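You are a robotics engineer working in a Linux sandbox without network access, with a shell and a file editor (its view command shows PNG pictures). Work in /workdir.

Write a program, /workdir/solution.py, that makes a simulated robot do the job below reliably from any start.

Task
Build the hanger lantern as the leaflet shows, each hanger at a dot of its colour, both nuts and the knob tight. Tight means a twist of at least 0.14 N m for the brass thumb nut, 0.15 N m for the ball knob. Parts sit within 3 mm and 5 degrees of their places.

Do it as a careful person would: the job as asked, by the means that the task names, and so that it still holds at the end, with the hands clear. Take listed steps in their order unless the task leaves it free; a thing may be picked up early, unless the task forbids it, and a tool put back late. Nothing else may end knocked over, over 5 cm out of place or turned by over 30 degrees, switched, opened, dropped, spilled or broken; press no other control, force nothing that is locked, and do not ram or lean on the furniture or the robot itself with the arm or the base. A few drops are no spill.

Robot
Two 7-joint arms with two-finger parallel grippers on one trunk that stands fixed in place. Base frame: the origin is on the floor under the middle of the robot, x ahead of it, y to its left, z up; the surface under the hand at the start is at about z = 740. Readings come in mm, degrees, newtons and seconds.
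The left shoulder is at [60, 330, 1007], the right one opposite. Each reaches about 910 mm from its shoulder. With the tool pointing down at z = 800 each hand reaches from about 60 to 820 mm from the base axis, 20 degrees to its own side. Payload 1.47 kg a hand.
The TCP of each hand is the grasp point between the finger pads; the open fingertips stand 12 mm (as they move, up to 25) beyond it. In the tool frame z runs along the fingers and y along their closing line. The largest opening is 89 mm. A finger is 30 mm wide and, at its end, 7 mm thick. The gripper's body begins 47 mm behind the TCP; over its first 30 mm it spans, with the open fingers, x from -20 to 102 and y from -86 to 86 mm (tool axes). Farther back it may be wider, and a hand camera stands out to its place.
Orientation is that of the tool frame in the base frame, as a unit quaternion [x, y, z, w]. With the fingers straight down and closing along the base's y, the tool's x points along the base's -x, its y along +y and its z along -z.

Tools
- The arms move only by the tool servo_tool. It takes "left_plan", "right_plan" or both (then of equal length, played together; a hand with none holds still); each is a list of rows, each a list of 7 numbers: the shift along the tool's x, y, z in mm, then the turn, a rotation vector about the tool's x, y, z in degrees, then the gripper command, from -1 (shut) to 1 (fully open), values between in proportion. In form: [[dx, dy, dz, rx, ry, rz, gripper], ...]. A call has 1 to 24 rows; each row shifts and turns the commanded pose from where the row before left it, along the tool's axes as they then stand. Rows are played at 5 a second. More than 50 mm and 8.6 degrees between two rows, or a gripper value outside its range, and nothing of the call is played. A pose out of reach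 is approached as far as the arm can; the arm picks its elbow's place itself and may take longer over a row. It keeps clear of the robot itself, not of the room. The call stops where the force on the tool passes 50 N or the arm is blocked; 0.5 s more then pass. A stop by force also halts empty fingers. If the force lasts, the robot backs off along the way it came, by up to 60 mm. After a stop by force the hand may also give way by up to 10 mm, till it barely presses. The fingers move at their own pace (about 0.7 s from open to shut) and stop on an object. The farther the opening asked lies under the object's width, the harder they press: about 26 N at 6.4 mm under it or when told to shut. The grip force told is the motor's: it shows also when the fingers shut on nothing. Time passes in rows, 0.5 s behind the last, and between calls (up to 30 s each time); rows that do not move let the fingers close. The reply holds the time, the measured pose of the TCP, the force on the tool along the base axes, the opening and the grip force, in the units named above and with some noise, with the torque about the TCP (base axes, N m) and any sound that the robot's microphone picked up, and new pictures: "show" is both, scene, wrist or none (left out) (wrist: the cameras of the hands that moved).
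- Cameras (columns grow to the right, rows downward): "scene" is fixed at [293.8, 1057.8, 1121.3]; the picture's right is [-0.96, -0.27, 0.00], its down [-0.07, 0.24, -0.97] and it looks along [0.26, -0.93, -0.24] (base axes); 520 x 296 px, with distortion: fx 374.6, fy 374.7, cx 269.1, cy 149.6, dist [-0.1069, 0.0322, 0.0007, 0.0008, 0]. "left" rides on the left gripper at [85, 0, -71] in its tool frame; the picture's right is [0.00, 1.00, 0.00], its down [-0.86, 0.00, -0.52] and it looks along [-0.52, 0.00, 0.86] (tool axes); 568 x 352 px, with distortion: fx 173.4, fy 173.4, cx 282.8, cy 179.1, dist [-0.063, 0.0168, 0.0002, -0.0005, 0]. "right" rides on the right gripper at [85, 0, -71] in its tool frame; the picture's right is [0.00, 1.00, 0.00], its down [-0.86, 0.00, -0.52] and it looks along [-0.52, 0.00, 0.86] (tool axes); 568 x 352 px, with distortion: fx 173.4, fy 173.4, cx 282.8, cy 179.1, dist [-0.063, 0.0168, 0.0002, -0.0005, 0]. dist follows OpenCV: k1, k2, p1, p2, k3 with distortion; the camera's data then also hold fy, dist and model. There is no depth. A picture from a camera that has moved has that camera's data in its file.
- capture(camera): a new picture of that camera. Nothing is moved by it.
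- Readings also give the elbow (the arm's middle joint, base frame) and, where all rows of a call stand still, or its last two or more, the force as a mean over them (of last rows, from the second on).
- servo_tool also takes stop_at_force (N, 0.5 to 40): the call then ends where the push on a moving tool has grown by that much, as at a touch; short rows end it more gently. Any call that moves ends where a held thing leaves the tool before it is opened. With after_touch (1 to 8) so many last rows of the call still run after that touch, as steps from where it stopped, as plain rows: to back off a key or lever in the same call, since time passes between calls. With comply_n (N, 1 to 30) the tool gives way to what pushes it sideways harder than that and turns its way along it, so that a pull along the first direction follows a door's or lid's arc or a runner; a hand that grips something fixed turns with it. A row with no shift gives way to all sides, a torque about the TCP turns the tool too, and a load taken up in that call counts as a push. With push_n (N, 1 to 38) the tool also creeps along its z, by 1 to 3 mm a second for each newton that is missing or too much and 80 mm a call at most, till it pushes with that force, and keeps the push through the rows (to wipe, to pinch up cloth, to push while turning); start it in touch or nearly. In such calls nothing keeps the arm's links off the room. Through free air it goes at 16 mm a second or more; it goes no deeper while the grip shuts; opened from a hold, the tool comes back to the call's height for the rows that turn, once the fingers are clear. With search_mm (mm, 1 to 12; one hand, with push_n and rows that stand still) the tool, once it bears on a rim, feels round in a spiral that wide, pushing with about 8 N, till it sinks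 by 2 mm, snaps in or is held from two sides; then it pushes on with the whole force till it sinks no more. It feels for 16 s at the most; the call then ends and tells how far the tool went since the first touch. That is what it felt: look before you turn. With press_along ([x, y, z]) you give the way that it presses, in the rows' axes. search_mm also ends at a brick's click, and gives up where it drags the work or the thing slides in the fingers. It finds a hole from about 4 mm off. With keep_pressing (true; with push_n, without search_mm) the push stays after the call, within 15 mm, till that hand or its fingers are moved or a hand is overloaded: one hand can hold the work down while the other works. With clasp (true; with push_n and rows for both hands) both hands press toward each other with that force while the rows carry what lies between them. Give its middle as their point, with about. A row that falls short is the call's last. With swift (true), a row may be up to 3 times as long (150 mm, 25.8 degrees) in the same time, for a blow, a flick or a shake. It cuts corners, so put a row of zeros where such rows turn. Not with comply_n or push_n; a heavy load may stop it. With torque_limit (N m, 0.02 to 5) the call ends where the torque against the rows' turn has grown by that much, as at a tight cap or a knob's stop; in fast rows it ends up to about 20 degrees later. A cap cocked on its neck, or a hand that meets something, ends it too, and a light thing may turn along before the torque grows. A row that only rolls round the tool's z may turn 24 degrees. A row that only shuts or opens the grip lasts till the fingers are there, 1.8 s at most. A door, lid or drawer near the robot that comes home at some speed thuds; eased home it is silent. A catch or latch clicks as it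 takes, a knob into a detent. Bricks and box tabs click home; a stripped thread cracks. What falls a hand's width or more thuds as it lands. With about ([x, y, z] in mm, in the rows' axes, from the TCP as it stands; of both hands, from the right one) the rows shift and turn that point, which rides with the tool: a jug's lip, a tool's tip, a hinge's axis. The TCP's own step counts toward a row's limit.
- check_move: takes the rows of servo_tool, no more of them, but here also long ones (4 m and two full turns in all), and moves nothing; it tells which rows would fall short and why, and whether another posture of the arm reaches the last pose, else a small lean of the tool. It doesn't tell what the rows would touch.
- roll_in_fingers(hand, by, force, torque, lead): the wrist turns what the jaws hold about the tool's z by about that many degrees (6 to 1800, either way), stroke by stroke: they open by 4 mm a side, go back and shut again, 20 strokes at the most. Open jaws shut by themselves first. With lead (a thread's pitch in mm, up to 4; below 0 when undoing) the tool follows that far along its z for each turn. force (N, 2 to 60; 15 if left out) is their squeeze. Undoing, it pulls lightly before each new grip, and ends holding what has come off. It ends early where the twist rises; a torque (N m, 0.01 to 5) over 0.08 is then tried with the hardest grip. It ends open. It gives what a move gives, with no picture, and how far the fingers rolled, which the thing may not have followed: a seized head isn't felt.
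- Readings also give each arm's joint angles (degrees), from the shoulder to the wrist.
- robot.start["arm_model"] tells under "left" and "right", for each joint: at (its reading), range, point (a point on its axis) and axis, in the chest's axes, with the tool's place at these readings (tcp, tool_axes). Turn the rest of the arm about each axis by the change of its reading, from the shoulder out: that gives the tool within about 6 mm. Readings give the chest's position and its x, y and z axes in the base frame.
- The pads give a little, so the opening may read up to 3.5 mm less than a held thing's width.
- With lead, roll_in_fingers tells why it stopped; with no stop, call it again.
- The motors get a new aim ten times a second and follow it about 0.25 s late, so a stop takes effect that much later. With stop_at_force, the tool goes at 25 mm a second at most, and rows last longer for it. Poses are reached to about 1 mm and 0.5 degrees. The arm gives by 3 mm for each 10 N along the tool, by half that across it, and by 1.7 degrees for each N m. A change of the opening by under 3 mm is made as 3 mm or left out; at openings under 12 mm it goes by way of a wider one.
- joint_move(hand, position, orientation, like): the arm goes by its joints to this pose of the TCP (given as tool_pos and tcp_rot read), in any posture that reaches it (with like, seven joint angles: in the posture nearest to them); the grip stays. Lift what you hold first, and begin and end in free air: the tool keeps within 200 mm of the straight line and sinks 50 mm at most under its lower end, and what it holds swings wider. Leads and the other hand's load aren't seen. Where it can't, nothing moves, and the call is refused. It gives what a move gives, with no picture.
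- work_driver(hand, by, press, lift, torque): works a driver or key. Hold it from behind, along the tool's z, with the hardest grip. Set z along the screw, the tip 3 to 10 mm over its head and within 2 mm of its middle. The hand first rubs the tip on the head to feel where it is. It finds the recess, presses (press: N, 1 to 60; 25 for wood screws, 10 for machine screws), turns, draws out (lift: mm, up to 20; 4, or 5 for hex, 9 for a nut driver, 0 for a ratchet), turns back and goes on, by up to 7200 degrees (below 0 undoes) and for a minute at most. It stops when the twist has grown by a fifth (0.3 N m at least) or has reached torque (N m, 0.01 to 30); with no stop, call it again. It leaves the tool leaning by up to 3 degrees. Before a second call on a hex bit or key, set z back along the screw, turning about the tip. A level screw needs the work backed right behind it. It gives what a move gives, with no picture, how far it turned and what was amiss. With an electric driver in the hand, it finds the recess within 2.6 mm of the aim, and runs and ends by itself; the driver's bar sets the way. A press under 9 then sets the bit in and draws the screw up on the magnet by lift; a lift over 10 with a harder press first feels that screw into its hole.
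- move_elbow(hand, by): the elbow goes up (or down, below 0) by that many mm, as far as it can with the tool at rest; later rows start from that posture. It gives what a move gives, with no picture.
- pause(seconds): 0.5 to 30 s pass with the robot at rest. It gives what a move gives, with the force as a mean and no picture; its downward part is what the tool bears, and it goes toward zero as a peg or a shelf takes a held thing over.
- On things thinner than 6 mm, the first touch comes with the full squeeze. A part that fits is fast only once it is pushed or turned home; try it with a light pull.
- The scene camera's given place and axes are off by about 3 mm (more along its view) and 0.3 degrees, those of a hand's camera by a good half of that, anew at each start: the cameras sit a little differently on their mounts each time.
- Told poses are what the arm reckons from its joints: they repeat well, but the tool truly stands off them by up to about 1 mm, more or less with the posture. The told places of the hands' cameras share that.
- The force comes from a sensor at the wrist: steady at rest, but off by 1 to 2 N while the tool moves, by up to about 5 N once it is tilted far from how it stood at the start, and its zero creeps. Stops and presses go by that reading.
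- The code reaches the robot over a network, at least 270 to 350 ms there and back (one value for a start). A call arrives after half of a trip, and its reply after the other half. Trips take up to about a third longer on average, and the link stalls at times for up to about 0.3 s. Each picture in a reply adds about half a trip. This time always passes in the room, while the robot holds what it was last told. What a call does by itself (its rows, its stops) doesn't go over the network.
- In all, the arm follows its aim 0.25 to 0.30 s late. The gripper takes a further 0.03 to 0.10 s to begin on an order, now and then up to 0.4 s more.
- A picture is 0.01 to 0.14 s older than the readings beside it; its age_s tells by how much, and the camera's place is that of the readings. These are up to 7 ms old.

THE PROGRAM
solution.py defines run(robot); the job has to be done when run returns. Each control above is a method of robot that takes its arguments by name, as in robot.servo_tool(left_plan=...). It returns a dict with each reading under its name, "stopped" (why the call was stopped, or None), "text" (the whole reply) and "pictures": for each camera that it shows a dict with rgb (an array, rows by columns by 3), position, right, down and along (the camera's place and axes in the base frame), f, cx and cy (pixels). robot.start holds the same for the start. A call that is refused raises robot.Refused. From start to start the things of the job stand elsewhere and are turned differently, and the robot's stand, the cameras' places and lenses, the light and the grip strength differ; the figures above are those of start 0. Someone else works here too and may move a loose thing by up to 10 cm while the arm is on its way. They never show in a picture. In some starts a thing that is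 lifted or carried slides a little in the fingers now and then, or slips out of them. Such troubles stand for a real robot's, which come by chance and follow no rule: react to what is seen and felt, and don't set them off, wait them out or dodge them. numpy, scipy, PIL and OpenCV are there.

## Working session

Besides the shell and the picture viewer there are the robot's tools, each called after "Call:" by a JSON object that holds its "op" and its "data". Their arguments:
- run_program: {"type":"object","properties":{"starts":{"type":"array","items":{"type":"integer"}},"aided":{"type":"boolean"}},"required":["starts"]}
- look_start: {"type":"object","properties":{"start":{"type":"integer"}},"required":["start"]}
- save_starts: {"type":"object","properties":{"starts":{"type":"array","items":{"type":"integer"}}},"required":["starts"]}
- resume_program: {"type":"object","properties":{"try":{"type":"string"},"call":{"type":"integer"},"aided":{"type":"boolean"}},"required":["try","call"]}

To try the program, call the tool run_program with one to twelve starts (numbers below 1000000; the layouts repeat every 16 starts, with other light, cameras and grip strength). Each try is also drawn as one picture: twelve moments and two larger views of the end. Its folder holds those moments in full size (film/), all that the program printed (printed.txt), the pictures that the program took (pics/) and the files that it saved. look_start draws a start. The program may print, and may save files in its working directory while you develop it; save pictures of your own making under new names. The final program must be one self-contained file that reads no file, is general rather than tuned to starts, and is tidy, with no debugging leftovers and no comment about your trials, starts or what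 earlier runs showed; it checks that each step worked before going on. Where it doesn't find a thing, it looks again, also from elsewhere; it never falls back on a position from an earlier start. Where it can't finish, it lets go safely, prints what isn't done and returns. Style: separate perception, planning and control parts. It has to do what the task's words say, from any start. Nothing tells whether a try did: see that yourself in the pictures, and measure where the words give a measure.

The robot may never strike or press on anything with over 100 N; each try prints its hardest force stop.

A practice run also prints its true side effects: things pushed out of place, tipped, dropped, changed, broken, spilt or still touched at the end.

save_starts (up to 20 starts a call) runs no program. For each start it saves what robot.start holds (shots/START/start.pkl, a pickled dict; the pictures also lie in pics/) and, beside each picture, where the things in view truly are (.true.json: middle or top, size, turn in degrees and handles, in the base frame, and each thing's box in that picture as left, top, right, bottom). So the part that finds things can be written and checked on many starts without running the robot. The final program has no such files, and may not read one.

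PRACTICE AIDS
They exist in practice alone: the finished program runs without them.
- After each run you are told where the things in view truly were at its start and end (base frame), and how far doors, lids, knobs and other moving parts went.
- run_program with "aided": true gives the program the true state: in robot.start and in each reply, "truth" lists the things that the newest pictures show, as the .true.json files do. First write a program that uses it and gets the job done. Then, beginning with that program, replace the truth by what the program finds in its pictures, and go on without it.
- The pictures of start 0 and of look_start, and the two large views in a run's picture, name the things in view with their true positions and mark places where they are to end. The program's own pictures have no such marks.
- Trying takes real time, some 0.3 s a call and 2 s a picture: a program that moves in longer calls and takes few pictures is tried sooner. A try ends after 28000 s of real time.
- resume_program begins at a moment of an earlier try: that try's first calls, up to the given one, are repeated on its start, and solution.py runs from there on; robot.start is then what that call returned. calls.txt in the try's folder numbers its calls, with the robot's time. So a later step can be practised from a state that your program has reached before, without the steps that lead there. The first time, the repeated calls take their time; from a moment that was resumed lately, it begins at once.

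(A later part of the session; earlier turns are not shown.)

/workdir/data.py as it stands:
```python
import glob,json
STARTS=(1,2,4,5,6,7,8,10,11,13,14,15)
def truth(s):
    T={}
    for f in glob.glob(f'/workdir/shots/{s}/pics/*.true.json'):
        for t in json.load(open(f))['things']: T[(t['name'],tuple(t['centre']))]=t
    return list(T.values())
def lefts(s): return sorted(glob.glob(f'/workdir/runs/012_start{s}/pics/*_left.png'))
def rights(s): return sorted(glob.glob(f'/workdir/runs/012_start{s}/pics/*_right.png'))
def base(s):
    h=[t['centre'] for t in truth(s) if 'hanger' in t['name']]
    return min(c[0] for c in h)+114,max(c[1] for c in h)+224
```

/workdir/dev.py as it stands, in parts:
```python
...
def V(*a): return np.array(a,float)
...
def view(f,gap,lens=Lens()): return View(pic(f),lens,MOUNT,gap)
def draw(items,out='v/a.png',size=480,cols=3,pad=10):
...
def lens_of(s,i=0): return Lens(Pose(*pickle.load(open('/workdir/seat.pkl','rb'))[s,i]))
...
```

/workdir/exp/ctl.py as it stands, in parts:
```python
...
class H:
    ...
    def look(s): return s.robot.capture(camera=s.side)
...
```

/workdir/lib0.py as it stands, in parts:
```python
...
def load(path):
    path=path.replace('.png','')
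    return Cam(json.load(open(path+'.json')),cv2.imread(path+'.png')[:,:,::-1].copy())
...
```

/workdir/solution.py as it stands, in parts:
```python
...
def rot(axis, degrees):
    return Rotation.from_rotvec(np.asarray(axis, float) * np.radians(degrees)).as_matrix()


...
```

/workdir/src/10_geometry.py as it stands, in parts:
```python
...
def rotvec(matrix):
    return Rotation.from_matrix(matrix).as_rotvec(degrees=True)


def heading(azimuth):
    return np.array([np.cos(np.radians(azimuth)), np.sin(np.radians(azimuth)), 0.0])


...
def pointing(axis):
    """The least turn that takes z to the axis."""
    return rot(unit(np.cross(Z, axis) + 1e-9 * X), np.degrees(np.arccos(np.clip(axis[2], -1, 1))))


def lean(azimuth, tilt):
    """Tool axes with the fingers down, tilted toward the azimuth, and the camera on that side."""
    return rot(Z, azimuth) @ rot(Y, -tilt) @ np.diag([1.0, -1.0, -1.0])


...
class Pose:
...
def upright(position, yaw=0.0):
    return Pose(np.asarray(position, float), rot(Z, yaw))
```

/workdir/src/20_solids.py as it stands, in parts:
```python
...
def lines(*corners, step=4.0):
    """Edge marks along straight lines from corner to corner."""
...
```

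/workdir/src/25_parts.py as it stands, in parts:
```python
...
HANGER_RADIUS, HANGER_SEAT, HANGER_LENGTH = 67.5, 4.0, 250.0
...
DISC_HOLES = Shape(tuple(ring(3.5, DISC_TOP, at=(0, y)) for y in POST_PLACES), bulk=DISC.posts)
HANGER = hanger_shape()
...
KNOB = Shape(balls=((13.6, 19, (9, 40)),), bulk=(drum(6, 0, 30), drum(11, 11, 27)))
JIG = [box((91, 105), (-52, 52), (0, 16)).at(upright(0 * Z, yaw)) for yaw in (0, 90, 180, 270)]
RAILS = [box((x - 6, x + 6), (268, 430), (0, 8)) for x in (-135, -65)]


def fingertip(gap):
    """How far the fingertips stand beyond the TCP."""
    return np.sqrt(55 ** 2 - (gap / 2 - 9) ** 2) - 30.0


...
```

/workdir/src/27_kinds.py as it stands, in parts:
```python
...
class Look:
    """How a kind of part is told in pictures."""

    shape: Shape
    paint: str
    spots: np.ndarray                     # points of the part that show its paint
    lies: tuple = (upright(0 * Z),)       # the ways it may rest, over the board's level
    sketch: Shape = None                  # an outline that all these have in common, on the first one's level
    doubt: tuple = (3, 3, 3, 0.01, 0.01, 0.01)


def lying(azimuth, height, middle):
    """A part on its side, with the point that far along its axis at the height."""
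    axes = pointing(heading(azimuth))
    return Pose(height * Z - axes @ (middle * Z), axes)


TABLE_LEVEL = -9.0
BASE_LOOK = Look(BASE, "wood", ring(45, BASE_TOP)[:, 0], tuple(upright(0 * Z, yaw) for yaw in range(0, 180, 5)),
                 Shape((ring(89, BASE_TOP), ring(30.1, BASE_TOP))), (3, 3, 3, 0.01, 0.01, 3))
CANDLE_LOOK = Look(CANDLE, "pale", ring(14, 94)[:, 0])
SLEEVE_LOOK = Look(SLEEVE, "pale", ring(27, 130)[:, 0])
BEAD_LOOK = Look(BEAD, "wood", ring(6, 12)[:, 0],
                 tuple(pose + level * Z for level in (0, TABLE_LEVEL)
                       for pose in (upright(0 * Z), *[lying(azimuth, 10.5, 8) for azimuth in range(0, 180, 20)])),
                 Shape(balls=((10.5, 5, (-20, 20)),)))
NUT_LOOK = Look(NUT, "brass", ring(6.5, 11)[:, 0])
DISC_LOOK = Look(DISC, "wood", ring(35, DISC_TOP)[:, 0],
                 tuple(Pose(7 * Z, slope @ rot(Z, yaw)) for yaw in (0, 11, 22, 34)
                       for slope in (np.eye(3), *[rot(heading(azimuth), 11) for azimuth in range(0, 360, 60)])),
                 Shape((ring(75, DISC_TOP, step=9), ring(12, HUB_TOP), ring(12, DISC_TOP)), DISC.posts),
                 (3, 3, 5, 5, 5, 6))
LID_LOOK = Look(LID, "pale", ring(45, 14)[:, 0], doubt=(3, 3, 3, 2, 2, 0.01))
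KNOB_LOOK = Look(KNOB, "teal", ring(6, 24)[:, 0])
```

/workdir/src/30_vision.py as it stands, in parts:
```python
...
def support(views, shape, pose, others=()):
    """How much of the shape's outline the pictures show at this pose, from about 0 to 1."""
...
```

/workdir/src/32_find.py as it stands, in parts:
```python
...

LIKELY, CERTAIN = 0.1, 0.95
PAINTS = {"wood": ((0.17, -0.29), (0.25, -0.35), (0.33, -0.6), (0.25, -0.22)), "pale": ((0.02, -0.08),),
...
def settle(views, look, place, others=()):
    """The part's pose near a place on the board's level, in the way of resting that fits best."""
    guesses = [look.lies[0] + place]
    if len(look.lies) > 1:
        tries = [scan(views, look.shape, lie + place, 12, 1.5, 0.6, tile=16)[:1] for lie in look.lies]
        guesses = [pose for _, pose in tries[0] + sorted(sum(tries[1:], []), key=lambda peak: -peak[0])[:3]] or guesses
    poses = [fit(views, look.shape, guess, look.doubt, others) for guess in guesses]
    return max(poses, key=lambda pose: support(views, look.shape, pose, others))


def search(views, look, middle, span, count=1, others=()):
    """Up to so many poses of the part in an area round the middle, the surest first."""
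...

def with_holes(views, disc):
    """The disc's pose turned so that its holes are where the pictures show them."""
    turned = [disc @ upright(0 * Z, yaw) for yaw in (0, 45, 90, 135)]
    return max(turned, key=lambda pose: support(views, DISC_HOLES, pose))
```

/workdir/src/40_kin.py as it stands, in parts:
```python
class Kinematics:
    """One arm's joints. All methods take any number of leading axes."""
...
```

View /workdir/v/a.png

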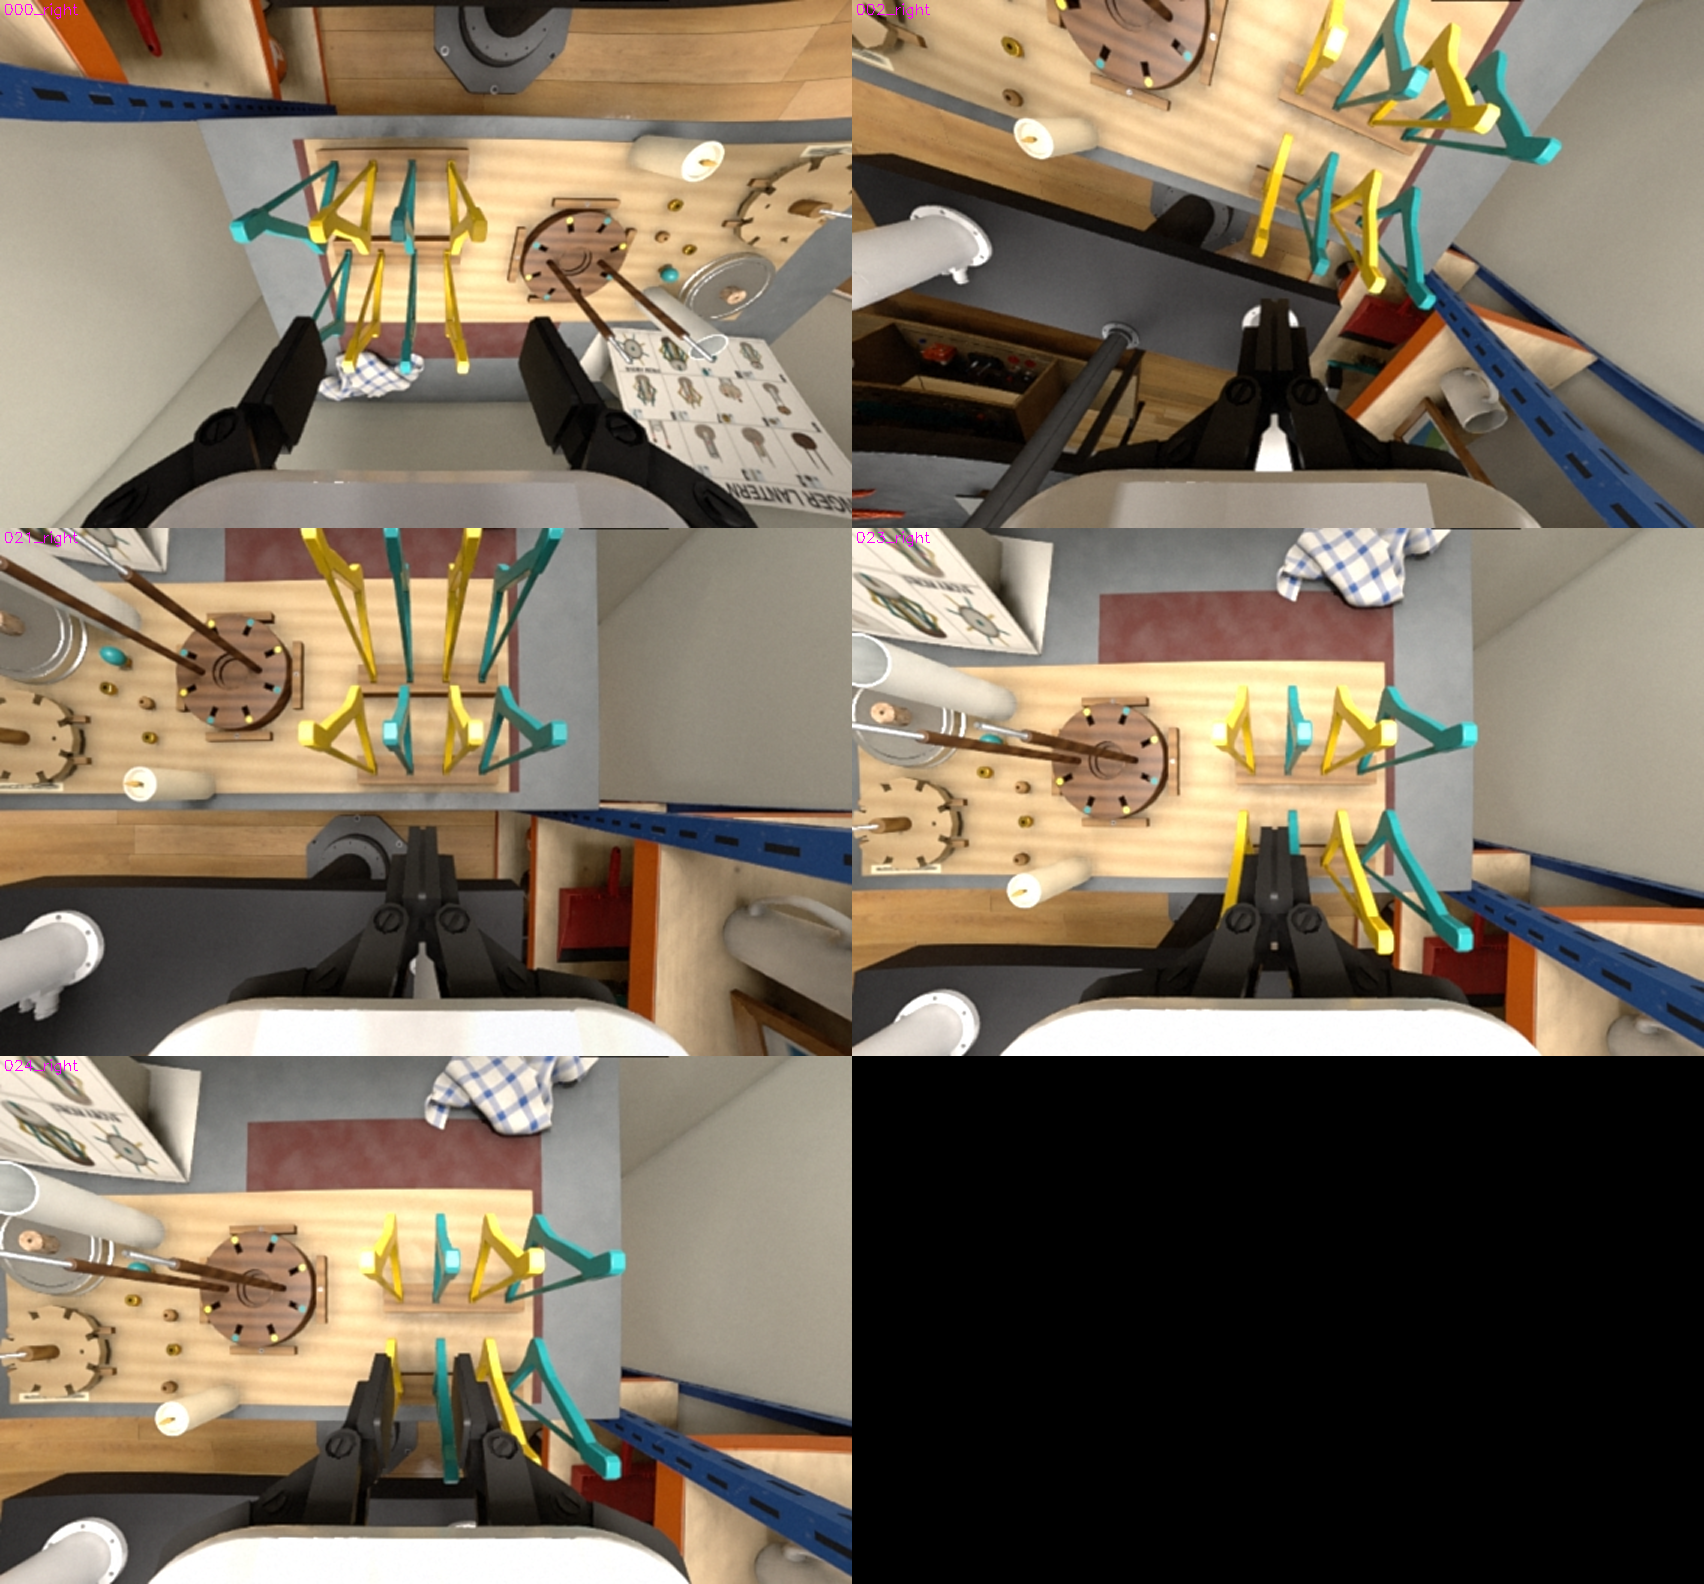

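View /workdir/v/b.png

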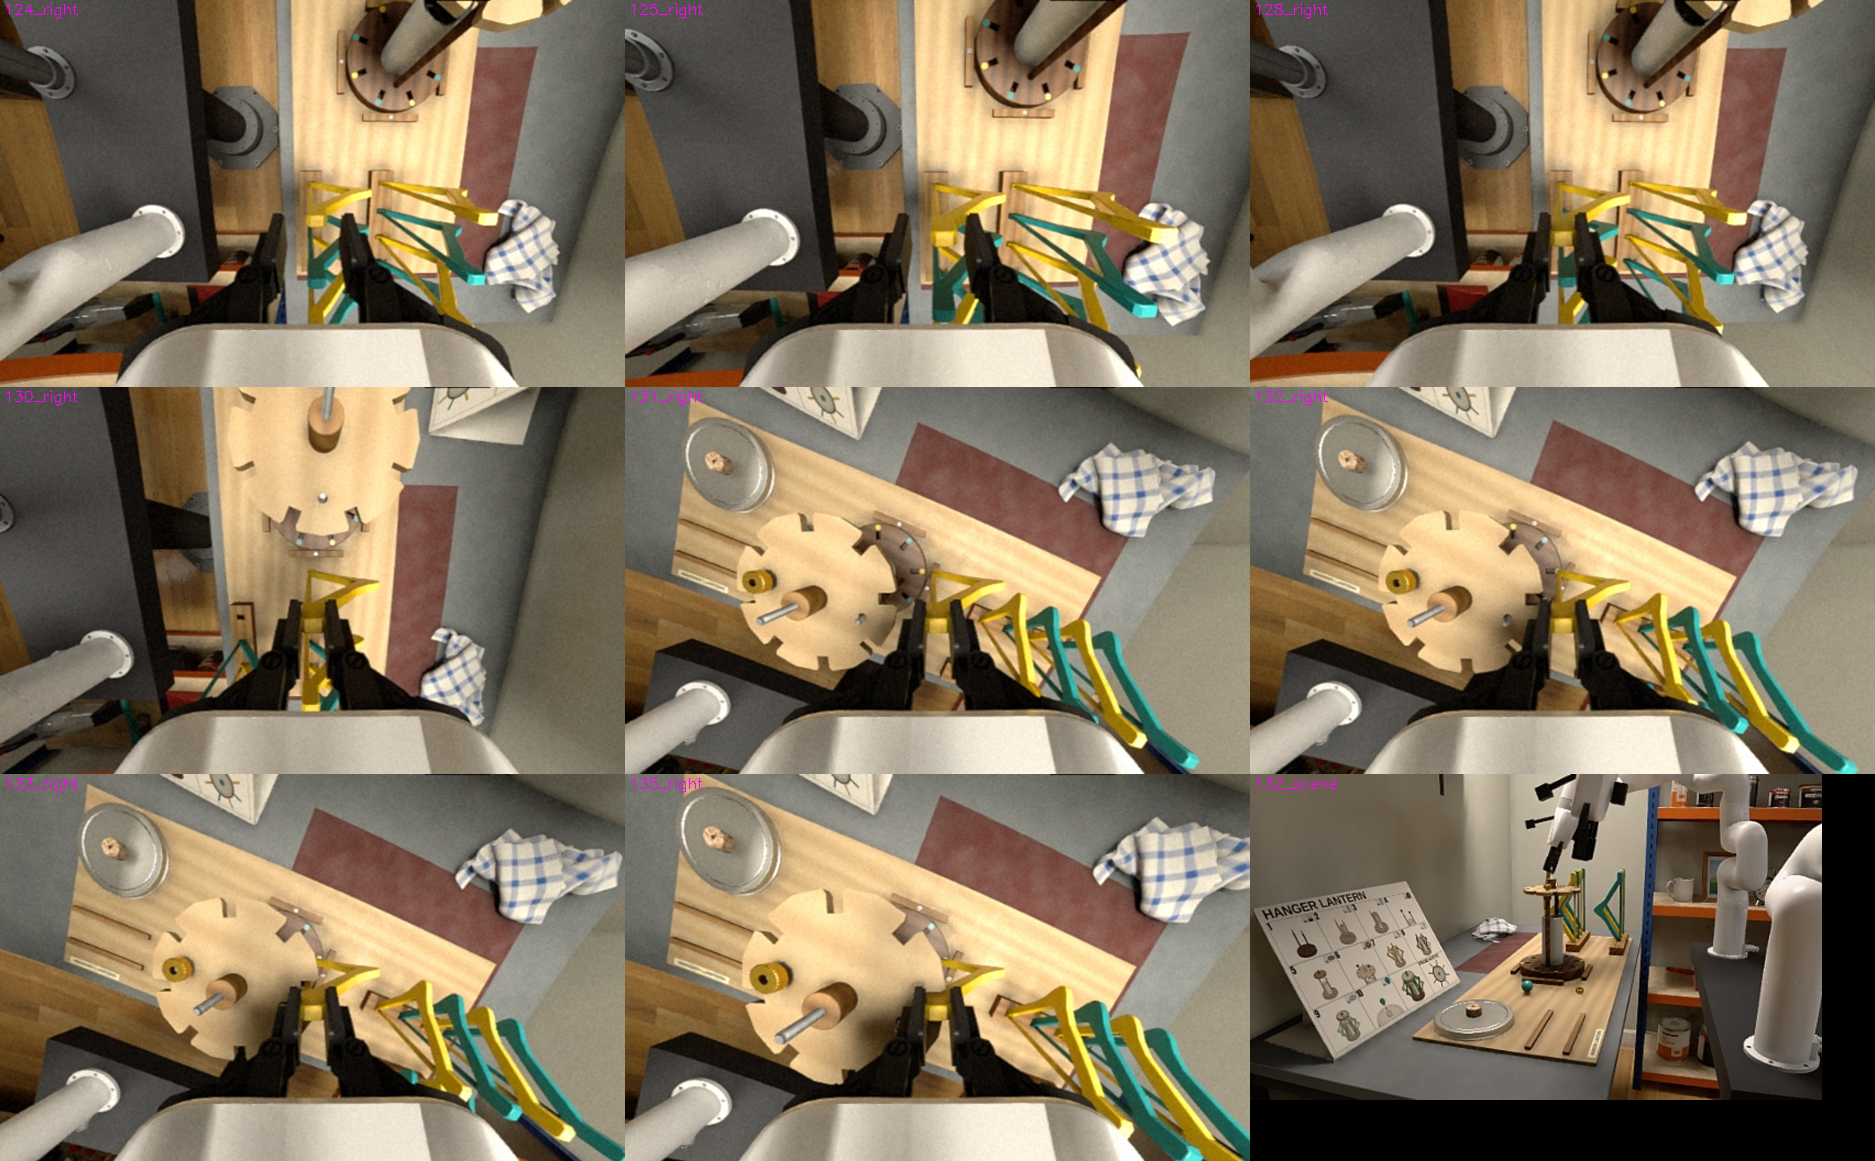

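```bash
cd /workdir && cat > t8.py <<'E'
from dev import *
for s in range(16):
    st=pickle.load(open(f'shots/{s}/start.pkl','rb'))
    print(s,base(s),st['left_tool_pos'],np.round(st['left_joint angles']).astype(int).tolist(),st['right_tool_pos'],np.round(st['right_joint angles']).astype(int).tolist(),st['chest position'],np.round(st['chest axes'][0],3))
k=Kinematics(st,'right');print(k.points,k.axes,k.limits,k.zero,sep='\n');print(list(st),list(st['pictures']))
for s in range(16):
    B=base(s);print(s,[(t['name'].split()[-1],int(t['centre'][0]-B[0]),int(t['centre'][1]-B[1])) for t in truth(s) if 'hanger' not in t['name']])
E
python t8.py; grep -h -m3 "stopped" runs/014_start0/log.txt | cut -c1-400
```

```text
0 (567.0, 4.0) [453.5, 88.4, 1044.4] [29, -3, 2, 108, 0, 76, -148] [388.1, -252.8, 1058.3] [64, -37, -37, 127, -22, 84, -145] [-0.1, -0.1, 1007.0] [1. 0. 0.]
1 (517.0, 4.0) [379.2, 97.3, 1088.5] [39, -16, -3, 114, -1, 82, -143] [384.4, -258.0, 1094.4] [70, -40, -38, 121, -24, 92, -142] [-0.2, -0.0, 1007.1] [1. 0. 0.]
2 (617.0, 54.0) [408.5, 218.7, 1061.3] [37, -23, -16, 123, -6, 79, -156] [405.0, -224.3, 1079.4] [56, -27, -30, 120, -13, 84, -150] [-0.1, 0.0, 1006.9] [1. 0. 0.]
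3 (567.0, 4.0) [364.6, 142.5, 1143.1] [42, -22, -8, 109, -3, 92, -145] [338.1, -197.9, 1132.1] [64, -36, -25, 118, -14, 95, -138] [0.1, 0.0, 1006.9] [1. 0. 0.]
4 (667.0, 104.0) [394.4, 242.7, 1116.1] [50, -29, -26, 116, -12, 90, -153] [362.2, -148.8, 1130.4] [64, -26, -24, 112, -10, 92, -138] [0.2, 0.1, 1006.8] [1. 0. 0.]
5 (567.0, 54.0) [432.0, 165.2, 1044.5] [60, -17, -32, 119, -9, 76, -148] [423.5, -186.1, 1040.8] [81, -28, -48, 121, -21, 79, -139] [-0.1, -0.0, 1006.7] [1. 0. 0.]
6 (667.0, -46.0) [318.1, 38.0, 1148.3] [43, -15, 5, 103, 1, 92, -133] [380.3, -264.0, 1077.1] [74, -45, -41, 125, -27, 92, -139] [-0.0, 0.0, 1007.0] [1. 0. 0.]
7 (567.0, 104.0) [336.3, 200.6, 1141.1] [63, -36, -24, 116, -14, 97, -138] [376.9, -106.1, 1126.1] [47, -17, -10, 108, -3, 89, -142] [0.1, -0.0, 1007.0] [1. 0. 0.]
8 (567.0, 104.0) [355.1, 165.5, 1143.4] [67, -29, -26, 112, -12, 95, -137] [364.6, -142.9, 1111.7] [60, -25, -22, 115, -9, 88, -139] [-0.3, 0.0, 1006.9] [1. 0. 0.]
9 (567.0, 54.0) [364.6, 142.3, 1106.0] [60, -25, -22, 116, -9, 87, -139] [410.4, -213.4, 1045.1] [63, -28, -36, 125, -16, 79, -146] [-0.0, -0.2, 1007.2] [1. 0. 0.]
10 (567.0, -46.0) [387.5, 57.1, 1056.1] [36, -10, 4, 113, 1, 77, -141] [364.2, -286.0, 1129.0] [76, -48, -38, 117, -28, 102, -138] [-0.0, -0.0, 1007.1] [1. 0. 0.]
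11 (667.0, 104.0) [425.1, 182.8, 1048.4] [71, -23, -41, 120, -15, 78, -144] [449.3, -112.0, 1044.4] [34, -7, -4, 111, -1, 75, -150] [-0.1, 0.1, 1006.9] [1. 0. 0.]
12 (617.0, 54.0) [371.4, 124.2, 1136.1] [57, -20, -18, 108, -6, 91, -140] [369.8, -129.8, 1130.1] [60, -22, -21, 110, -8, 90, -140] [0.1, 0.1, 1007.0] [1. 0. 0.]
13 (667.0, 104.0) [353.5, 168.4, 1146.1] [60, -28, -22, 112, -10, 95, -140] [380.8, -92.7, 1086.8] [45, -16, -7, 113, -2, 82, -142] [-0.0, 0.1, 1007.1] [1. 0. 0.]
14 (567.0, 104.0) [401.5, 230.1, 1105.7] [85, -40, -46, 115, -27, 95, -135] [371.2, -124.1, 1143.9] [58, -20, -19, 106, -6, 92, -140] [0.1, -0.0, 1007.2] [1. 0. 0.]
15 (567.0, -46.0) [386.0, 62.8, 1141.2] [40, -9, 0, 98, 0, 91, -141] [475.3, -367.4, 1040.9] [-60, -19, 48, 117, 14, 76, 162] [0.0, -0.0, 1007.0] [1. 0. 0.]
[[  60.  -330.  1007. ]
 [  60.  -330.  1007. ]
 [  12.8 -246.5 1283.8]
 [  63.  -256.2 1295.4]
 [ 402.9 -344.2 1287.7]
 [ 402.9 -344.2 1287.7]
 [ 475.4 -367.4 1190.7]]
[[ 0.    0.    1.  ]
 [ 0.87  0.49  0.  ]
 [-0.16  0.29  0.94]
 [ 0.24  0.94 -0.24]
 [ 0.93 -0.3  -0.24]
 [ 0.3   0.95 -0.  ]
 [ 0.   -0.   -1.  ]]
[[-175.  175.]
 [-116.  118.]
 [-175.  175.]
 [  -3.  181.]
 [-175.  175.]
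 [ -95.  178.]
 [-175.  175.]]
[-60.51 -19.12  47.93 117.12  14.42  76.34 162.24]
['stopped', 'text', 't', 'left_tool_pos', 'left_tcp_rot', 'left_force', 'left_torque', 'left_finger_gap', 'left_finger_force', 'left_joint angles', 'left_elbow', 'right_tool_pos', 'right_tcp_rot', 'right_force', 'right_torque', 'right_finger_gap', 'right_finger_force', 'right_joint angles', 'right_elbow', 'chest position', 'chest axes', 'pictures', 'arm_model'] ['scene', 'right', 'left']
0 [('candle', -142, 70), ('sleeve', 100, 206), ('bead', -162, 134), ('bead', -186, 240), ('disc', -133, 395), ('lid', 75, 349), ('nut', -61, 218), ('nut', -103, 140)]
1 [('candle', -177, 69), ('sleeve', 100, 206), ('bead', -40, 160), ('bead', -160, 165), ('disc', -100, 349), ('lid', 75, 349), ('nut', -15, 226), ('nut', -97, 156)]
2 [('candle', -178, 241), ('sleeve', 90, 179), ('bead', -128, 141), ('bead', -180, 110), ('disc', -129, 422), ('lid', 98, 342), ('nut', -34, 252), ('nut', -75, 131)]
3 [('candle', -134, 158), ('sleeve', 115, 204), ('bead', -140, 94), ('bead', -187, 242), ('disc', -130, 387), ('lid', 75, 349), ('nut', -67, 237), ('nut', -15, 171)]
4 [('candle', -149, 232), ('sleeve', 153, 195), ('bead', -96, 247), ('bead', -165, 95), ('disc', -100, 349), ('lid', 75, 349), ('nut', -29, 210), ('nut', -103, 150)]
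5 [('candle', -112, 147), ('sleeve', 134, 202), ('bead', -116, 70), ('bead', -208, 230), ('disc', -146, 390), ('lid', 75, 349), ('nut', -102, 256), ('nut', -72, 207)]
6 [('candle', -152, 188), ('sleeve', 100, 206), ('bead', 185, 166), ('bead', -162, 104), ('disc', -121, 362), ('lid', 75, 349), ('nut', -84, 239), ('nut', -58, 121)]
7 [('candle', -166, 117), ('sleeve', 100, 206), ('bead', -123, 191), ('bead', -118, 53), ('disc', -100, 349), ('lid', 75, 349), ('nut', -37, 248), ('nut', -15, 171)]
8 [('candle', -148, 92), ('sleeve', 100, 206), ('bead', -111, 213), ('bead', -208, 180), ('disc', -100, 349), ('lid', 75, 349), ('nut', -15, 226), ('nut', 8, 167)]
9 [('candle', -140, 169), ('sleeve', 155, 217), ('bead', 64, 219), ('bead', -184, 103), ('disc', -108, 398), ('lid', 75, 349), ('nut', -91, 176), ('nut', -87, 121)]
10 [('candle', -173, 190), ('sleeve', 111, 193), ('bead', -142, 81), ('bead', -76, 141), ('disc', -134, 372), ('lid', 98, 377), ('nut', -77, 238), ('nut', -5, 161)]
11 [('candle', -140, 206), ('sleeve', 100, 206), ('bead', -188, 82), ('bead', -132, 150), ('disc', -148, 390), ('lid', 75, 349), ('nut', -77, 233), ('nut', -15, 171)]
12 [('candle', -182, 97), ('sleeve', 100, 206), ('bead', -22, 242), ('bead', 19, 234), ('disc', -100, 349), ('lid', 88, 383), ('nut', -1, 175), ('nut', -80, 123)]
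13 [('candle', -141, 173), ('sleeve', 100, 206), ('bead', -61, 241), ('bead', -38, 168), ('disc', -132, 439), ('lid', 75, 349), ('nut', -15, 226), ('nut', -80, 116)]
14 [('candle', -167, 152), ('sleeve', 100, 206), ('bead', -154, 257), ('bead', -128, 69), ('disc', -118, 383), ('lid', 75, 349), ('nut', -50, 187), ('nut', -15, 171)]
15 [('candle', -144, 51), ('sleeve', 104, 188), ('bead', -115, 160), ('bead', -135, 215), ('disc', -132, 397), ('lid', 75, 349), ('nut', -60, 188), ('nut', -15, 171)]
l touch p [ 567.8    4.4 1035.3] err [ 0.3 -0.6 -0. ] [-0.  -0.1  0. ] F [-0.6 -0.1  0.3] T [0.03, -0.08, 0.0] gap 31.9 q [32, 26, 1, 70, 0, 83, 8] t 439.7 stopped in row 15 (left hand): the force on the tool changed by as much as was asked; the commanded pose now lies on the row's line, as far along as the tool got
l touch p [ 567.9    5.  1074.3] err [ 0.4  0.  -0. ] [-0.1 -0.1  0.2] F [-0.7 -0.4  0.5] T [0.09, -0.12, 0.0] gap 27.5 q [33, 28, 0, 62, 0, 90, 133] t 466.8 stopped in row 11 (left hand): the force on the tool changed by as much as was asked; the commanded pose now lies on the row's line, as far along as the tool got
l turn p [ 567.7    5.4 1062.7] err [0. 0. 0.] [0. 0. 0.] F [-0.3  0.3 -0.5] T [-0.01, -0.01, -0.12] gap 26.7 q [34, 27, -2, 64, 0, 88, 119] t 585.6 stopped in row 3 (left hand): the torque grew by the amount asked; the commanded pose is now the measured one
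```

```bash
cd /workdir && python - <<'E'
import re
p='src/25_parts.py';s=open(p).read()
s=s.replace('''JIG = [box((91, 105), (-52, 52), (0, 16)).at(upright(0 * Z, yaw)) for yaw in (0, 90, 180, 270)]
RAILS = [box((x - 6, x + 6), (268, 430), (0, 8)) for x in (-135, -65)]
''','''
# What stands round the jig, in the frame of the base as it is found.
TABLE_LEVEL = -9.0
JIG = [box((91, 105), (-52, 52), (0, 16)).at(upright(0 * Z, yaw)) for yaw in (0, 90, 180, 270)]
RAILS = [box((x - 6, x + 6), (268, 430), (0, 8)) for x in (-135, -65)]
RACK = box((-22, 22), (-36, 36), (-HANGER_SEAT, 24))
TABLE = box((-225, 700), (-700, 900), (-70, TABLE_LEVEL))
BOARD = box((-190, 160), (-450, 440), (TABLE_LEVEL, 0))
LEAFLET = box((0, 170), (110, 550), (0, 340)).at(Pose(np.array([215, 0, TABLE_LEVEL]), rot(Y, 30)))
SHELVES = box((-900, -200), (-900, -595), (-700, 1200))
PARTS_AREA, RACKS_AREA = box((-250, 210), (30, 540), (0, 140)), box((-210, 110), (-440, -190), (0, 258))
''')
open(p,'w').write(s)
p='src/27_kinds.py';s=open(p).read()
s=s.replace('TABLE_LEVEL = -9.0\n','')
s=s.replace('''    doubt: tuple = (3, 3, 3, 0.01, 0.01, 0.01)
''','''    doubt: tuple = (3, 3, 3, 0.01, 0.01, 0.01)
    key: Shape = None                     # edges that tell its turn where the outline doesn't
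''')
s=s.replace("(3, 3, 5, 5, 5, 6))","(3, 3, 5, 5, 5, 6), DISC_HOLES)")
s=s.replace('''    axes = pointing(heading(azimuth))
''','''    axes = rot(Z, azimuth) @ rot(Y, 90)
''')
s=s.rstrip('\n')+'''
HANGER_LOOKS = [Look(HANGER, paint, lines((0, 0, 250), (0, 0, 222), (40, 0, 160), step=12)[:, 0],
                     (upright(HANGER_SEAT * Z),), doubt=(3, 3, 2, 1.2, 1.2, 3)) for paint in ("yellow", "teal")]

OPEN_BY, RELEASE_BY, LIFT, PAD = 15.0, 6.0, 38.0, 15.65
ALL_ROUND = tuple(range(0, 360, 15))


@dataclass(frozen=True, eq=False)
class Kind:
    """How a kind of part is taken and set in its seat."""

    name: str
    look: Look
    count: int
    width: float                          # what the fingers read on it
    floor: float                          # how low on it the fingertips go
    entry: float                          # how far over its seat it meets what guides it in
    stops: tuple                          # where to look on the way in: behind, to the right of and over the seat
    leans: tuple = (0, 5, 10, 16, 24, 35, 90)
    sides: tuple = ALL_ROUND              # the azimuths at which it can be gripped
    turns: tuple = ALL_ROUND              # the turns with which it fits its seat
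    ahead: float = 8.0                    # how far past its axis leaning fingers may go
    clear: float = 45.0                   # how far back along the fingers the hand is clear of it
    reversible: float = 0.0               # its height, if either end may be up
    torque: float = 0.0                   # what makes it tight, if it has a thread

    @property
    def shape(self):
        return self.look.shape

    def grip(self, azimuth, tilt):
        """The tool's pose in the part's frame."""
        axes = lean(azimuth, tilt)
        tip = np.clip(0.4 * tilt, -8, self.ahead) * heading(azimuth) + (self.floor + PAD * abs(axes[2, 0])) * Z
        return Pose(tip - fingertip(self.width) * axes[:, 2], axes)


CANDLES = Kind("candle", CANDLE_LOOK, 1, 44.7, 45, 12, ((80, 0, 26), (0, 0, 18)), (45, 55, 38), ahead=-1, clear=65)
SLEEVES = Kind("sleeve", SLEEVE_LOOK, 1, 57.7, 96, 6, ((80, 0, 120), (0, 0, 120), (0, 0, 13)), (78, 70, 85), ahead=2,
               clear=65, reversible=135)
BEADS = Kind("bead", BEAD_LOOK, 2, 20.6, 2, 36, ((0, 0, 54), (0, 0, 41)), reversible=16)
DISCS = Kind("disc", DISC_LOOK, 1, 24.1, 11, 20, ((100, 0, 36), (0, 0, 25)), turns=(0, 180), clear=65)
NUTS = Kind("nut", NUT_LOOK, 2, 19.9, 2, 11.4, ((0, 0, 30), (0, 0, 16)), reversible=12, torque=0.14)
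YELLOWS, TEALS = (Kind(f"{look.paint} hanger", look, 4, 15.9, 228.6, 24, ((0, 60, LIFT), (0, 22, 31), (0, 0, 30)),
                       (20, 26, 14, 32), (90,), (0,), ahead=0, clear=40) for look in HANGER_LOOKS)
LIDS = Kind("lid", LID_LOOK, 1, 31.9, 17, 32, ((105, 0, 56), (0, 0, 51), (0, 0, 47)))
KNOBS = Kind("knob", KNOB_LOOK, 1, 27.0, 11, 10, ((0, 0, 28), (0, 0, 15)), torque=0.15)
LOOSE_KINDS, HANGER_KINDS = (SLEEVES, CANDLES, LIDS, DISCS, KNOBS, NUTS, BEADS), (YELLOWS, TEALS)
CANDLE_SEAT, SLEEVE_SEAT, LID_SEAT, KNOB_SEAT = 16.0, 22.0, 244.0, 278.0
'''
open(p,'w').write(s)
p='src/32_find.py';s=open(p).read()
s=s.replace('LIKELY, CERTAIN = 0.1, 0.95','LIKELY, CERTAIN = 0.3, 0.45')
s=s.replace('''    return max(poses, key=lambda pose: support(views, look.shape, pose, others))
''','''    best = max(poses, key=lambda pose: support(views, look.shape, pose, others))
    turned = [best @ upright(0 * Z, yaw) for yaw in (0, 45, 90, 135)]
    return max(turned, key=lambda pose: support(views, look.key, pose)) if look.key else best
''')
s=s[:s.index('\n\ndef with_holes')]
open(p,'w').write(s)
E
cat > t9.py <<'E'
from dev import *
out=[]
for s in eval(sys.argv[1]):
    vs=[view(f,g,lens_of(s,1)) for f,g in zip(rights(s),[88.7,0,0,0,28])][2:4];t=time.time();line=''
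    S=V(*base(s),749);oth=[]
    T=[(x['name'],V(x['centre'][0]-38.5,x['centre'][1],753)) for x in truth(s) if 'hanger' in x['name']]
    for k in HANGER_KINDS:
        f=search(vs,k.look,S+[-60,-310,0],(170,140),4,oth);line+=f' ;{k.name}'
        for sc,p in f:
            n,c=min(T,key=lambda x:np.linalg.norm(x[1]-p.p))
            line+=f' {sc:.2f}{(p.p-c).round(0)}'+('' if n==k.name else 'WRONG')+f'{rotvec(p.R).round(0)}'
            out+=[(v,[(HANGER,p,[RACK.at(p)])]) for v in vs[:1]]
    print(s,line,round(time.time()-t,1))
draw(out[:24],size=230,cols=8,pad=14)
E
python t9.py "(1,2,4,5,6,7)"
```

```text
1  ;yellow hanger 0.55[-2.  1.  1.][ 0.  1. -0.] 0.54[-2.  0. -0.][0. 1. 0.] 0.52[-1. -0.  1.][-0.  1.  0.] 0.50[ 2.  2. -3.][ 1.  0. -1.] ;teal hanger 0.54[-1. -0.  0.][-0.  1.  0.] 0.54[-1.  1. -1.][ 0.  1. -0.] 0.54[-3. -0.  0.][-0.  2.  0.] 0.49[-2.  0. -0.][ 0.  1. -0.] 0.9
2  ;yellow hanger 0.60[-2.  1.  0.][ 1.  1. -1.] 0.55[-2.  0. -0.][ 0.  1. -0.] 0.54[-2.  0. -0.][ 0.  1. -0.] 0.52[ 0.  2. -3.][ 0.  1. -1.] ;teal hanger 0.58[-1.  0.  1.][ 0.  1. -0.] 0.57[-1. -0. -1.][0. 1. 0.] 0.54[-2.  0.  0.][-0.  1. -0.] 0.52[-1.  0. -1.][ 0.  1. -0.] 0.9
4  ;yellow hanger 0.55[-0.  2. -0.][ 0.  1. -1.] 0.54[-2.  0.  0.][ 0.  2. -0.] 0.54[-1. -1. -1.][0. 1. 0.] 0.52[-0.  0. -1.][ 0.  1. -0.] ;teal hanger 0.56[-1. -0. -0.][0. 1. 0.] 0.54[-2. -0.  1.][-0.  1. -0.] 0.51[-2. -1. -0.][-0.  2.  0.] 0.51[-1. -1. -0.][-0.  1. -0.] 0.9
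5  ;yellow hanger 0.53[-2.  2. -0.][ 0.  1. -1.] 0.52[-1. -0. -2.][0. 1. 0.] 0.51[-3.  1.  2.][0. 1. 0.] 0.48[-1.  1. -3.][ 0.  1. -0.] ;teal hanger 0.54[-1.  1. -3.][ 0.  1. -0.] 0.50[-2.  0. -1.][-0.  1. -0.] 0.49[-3. -0. -1.][-0.  2.  0.] 0.48[-2.  0. -1.][0. 1. 0.] 0.9
6  ;yellow hanger 0.51[-3.  1. -1.][ 0.  2. -0.] 0.50[-2.  1.  1.][ 0.  1. -0.] 0.49[-2.  1.  0.][0. 1. 0.] 0.47[ 2.  3. -2.][ 0.  0. -1.] ;teal hanger 0.51[ 1.  1. -1.][ 0.  0. -0.] 0.49[-1. -0.  0.][-0.  1.  0.] 0.48[-3.  0.  1.][-0.  2.  0.] 0.45[-1.  1. -0.][0. 1. 0.] 0.9
7  ;yellow hanger 0.58[-1. -0. -1.][0. 1. 0.] 0.57[ 0.  1. -1.][ 0.  1. -0.] 0.55[-1.  0. -1.][ 0.  1. -0.] 0.53[ 2.  2. -0.][ 0.  0. -1.] ;teal hanger 0.58[-0.  0. -1.][0. 1. 0.] 0.55[-0. -1.  0.][-0.  1.  0.] 0.54[-0.  0. -0.][-0.  1. -0.] 0.53[-0. -1. -0.][-0.  1.  0.] 0.9
```

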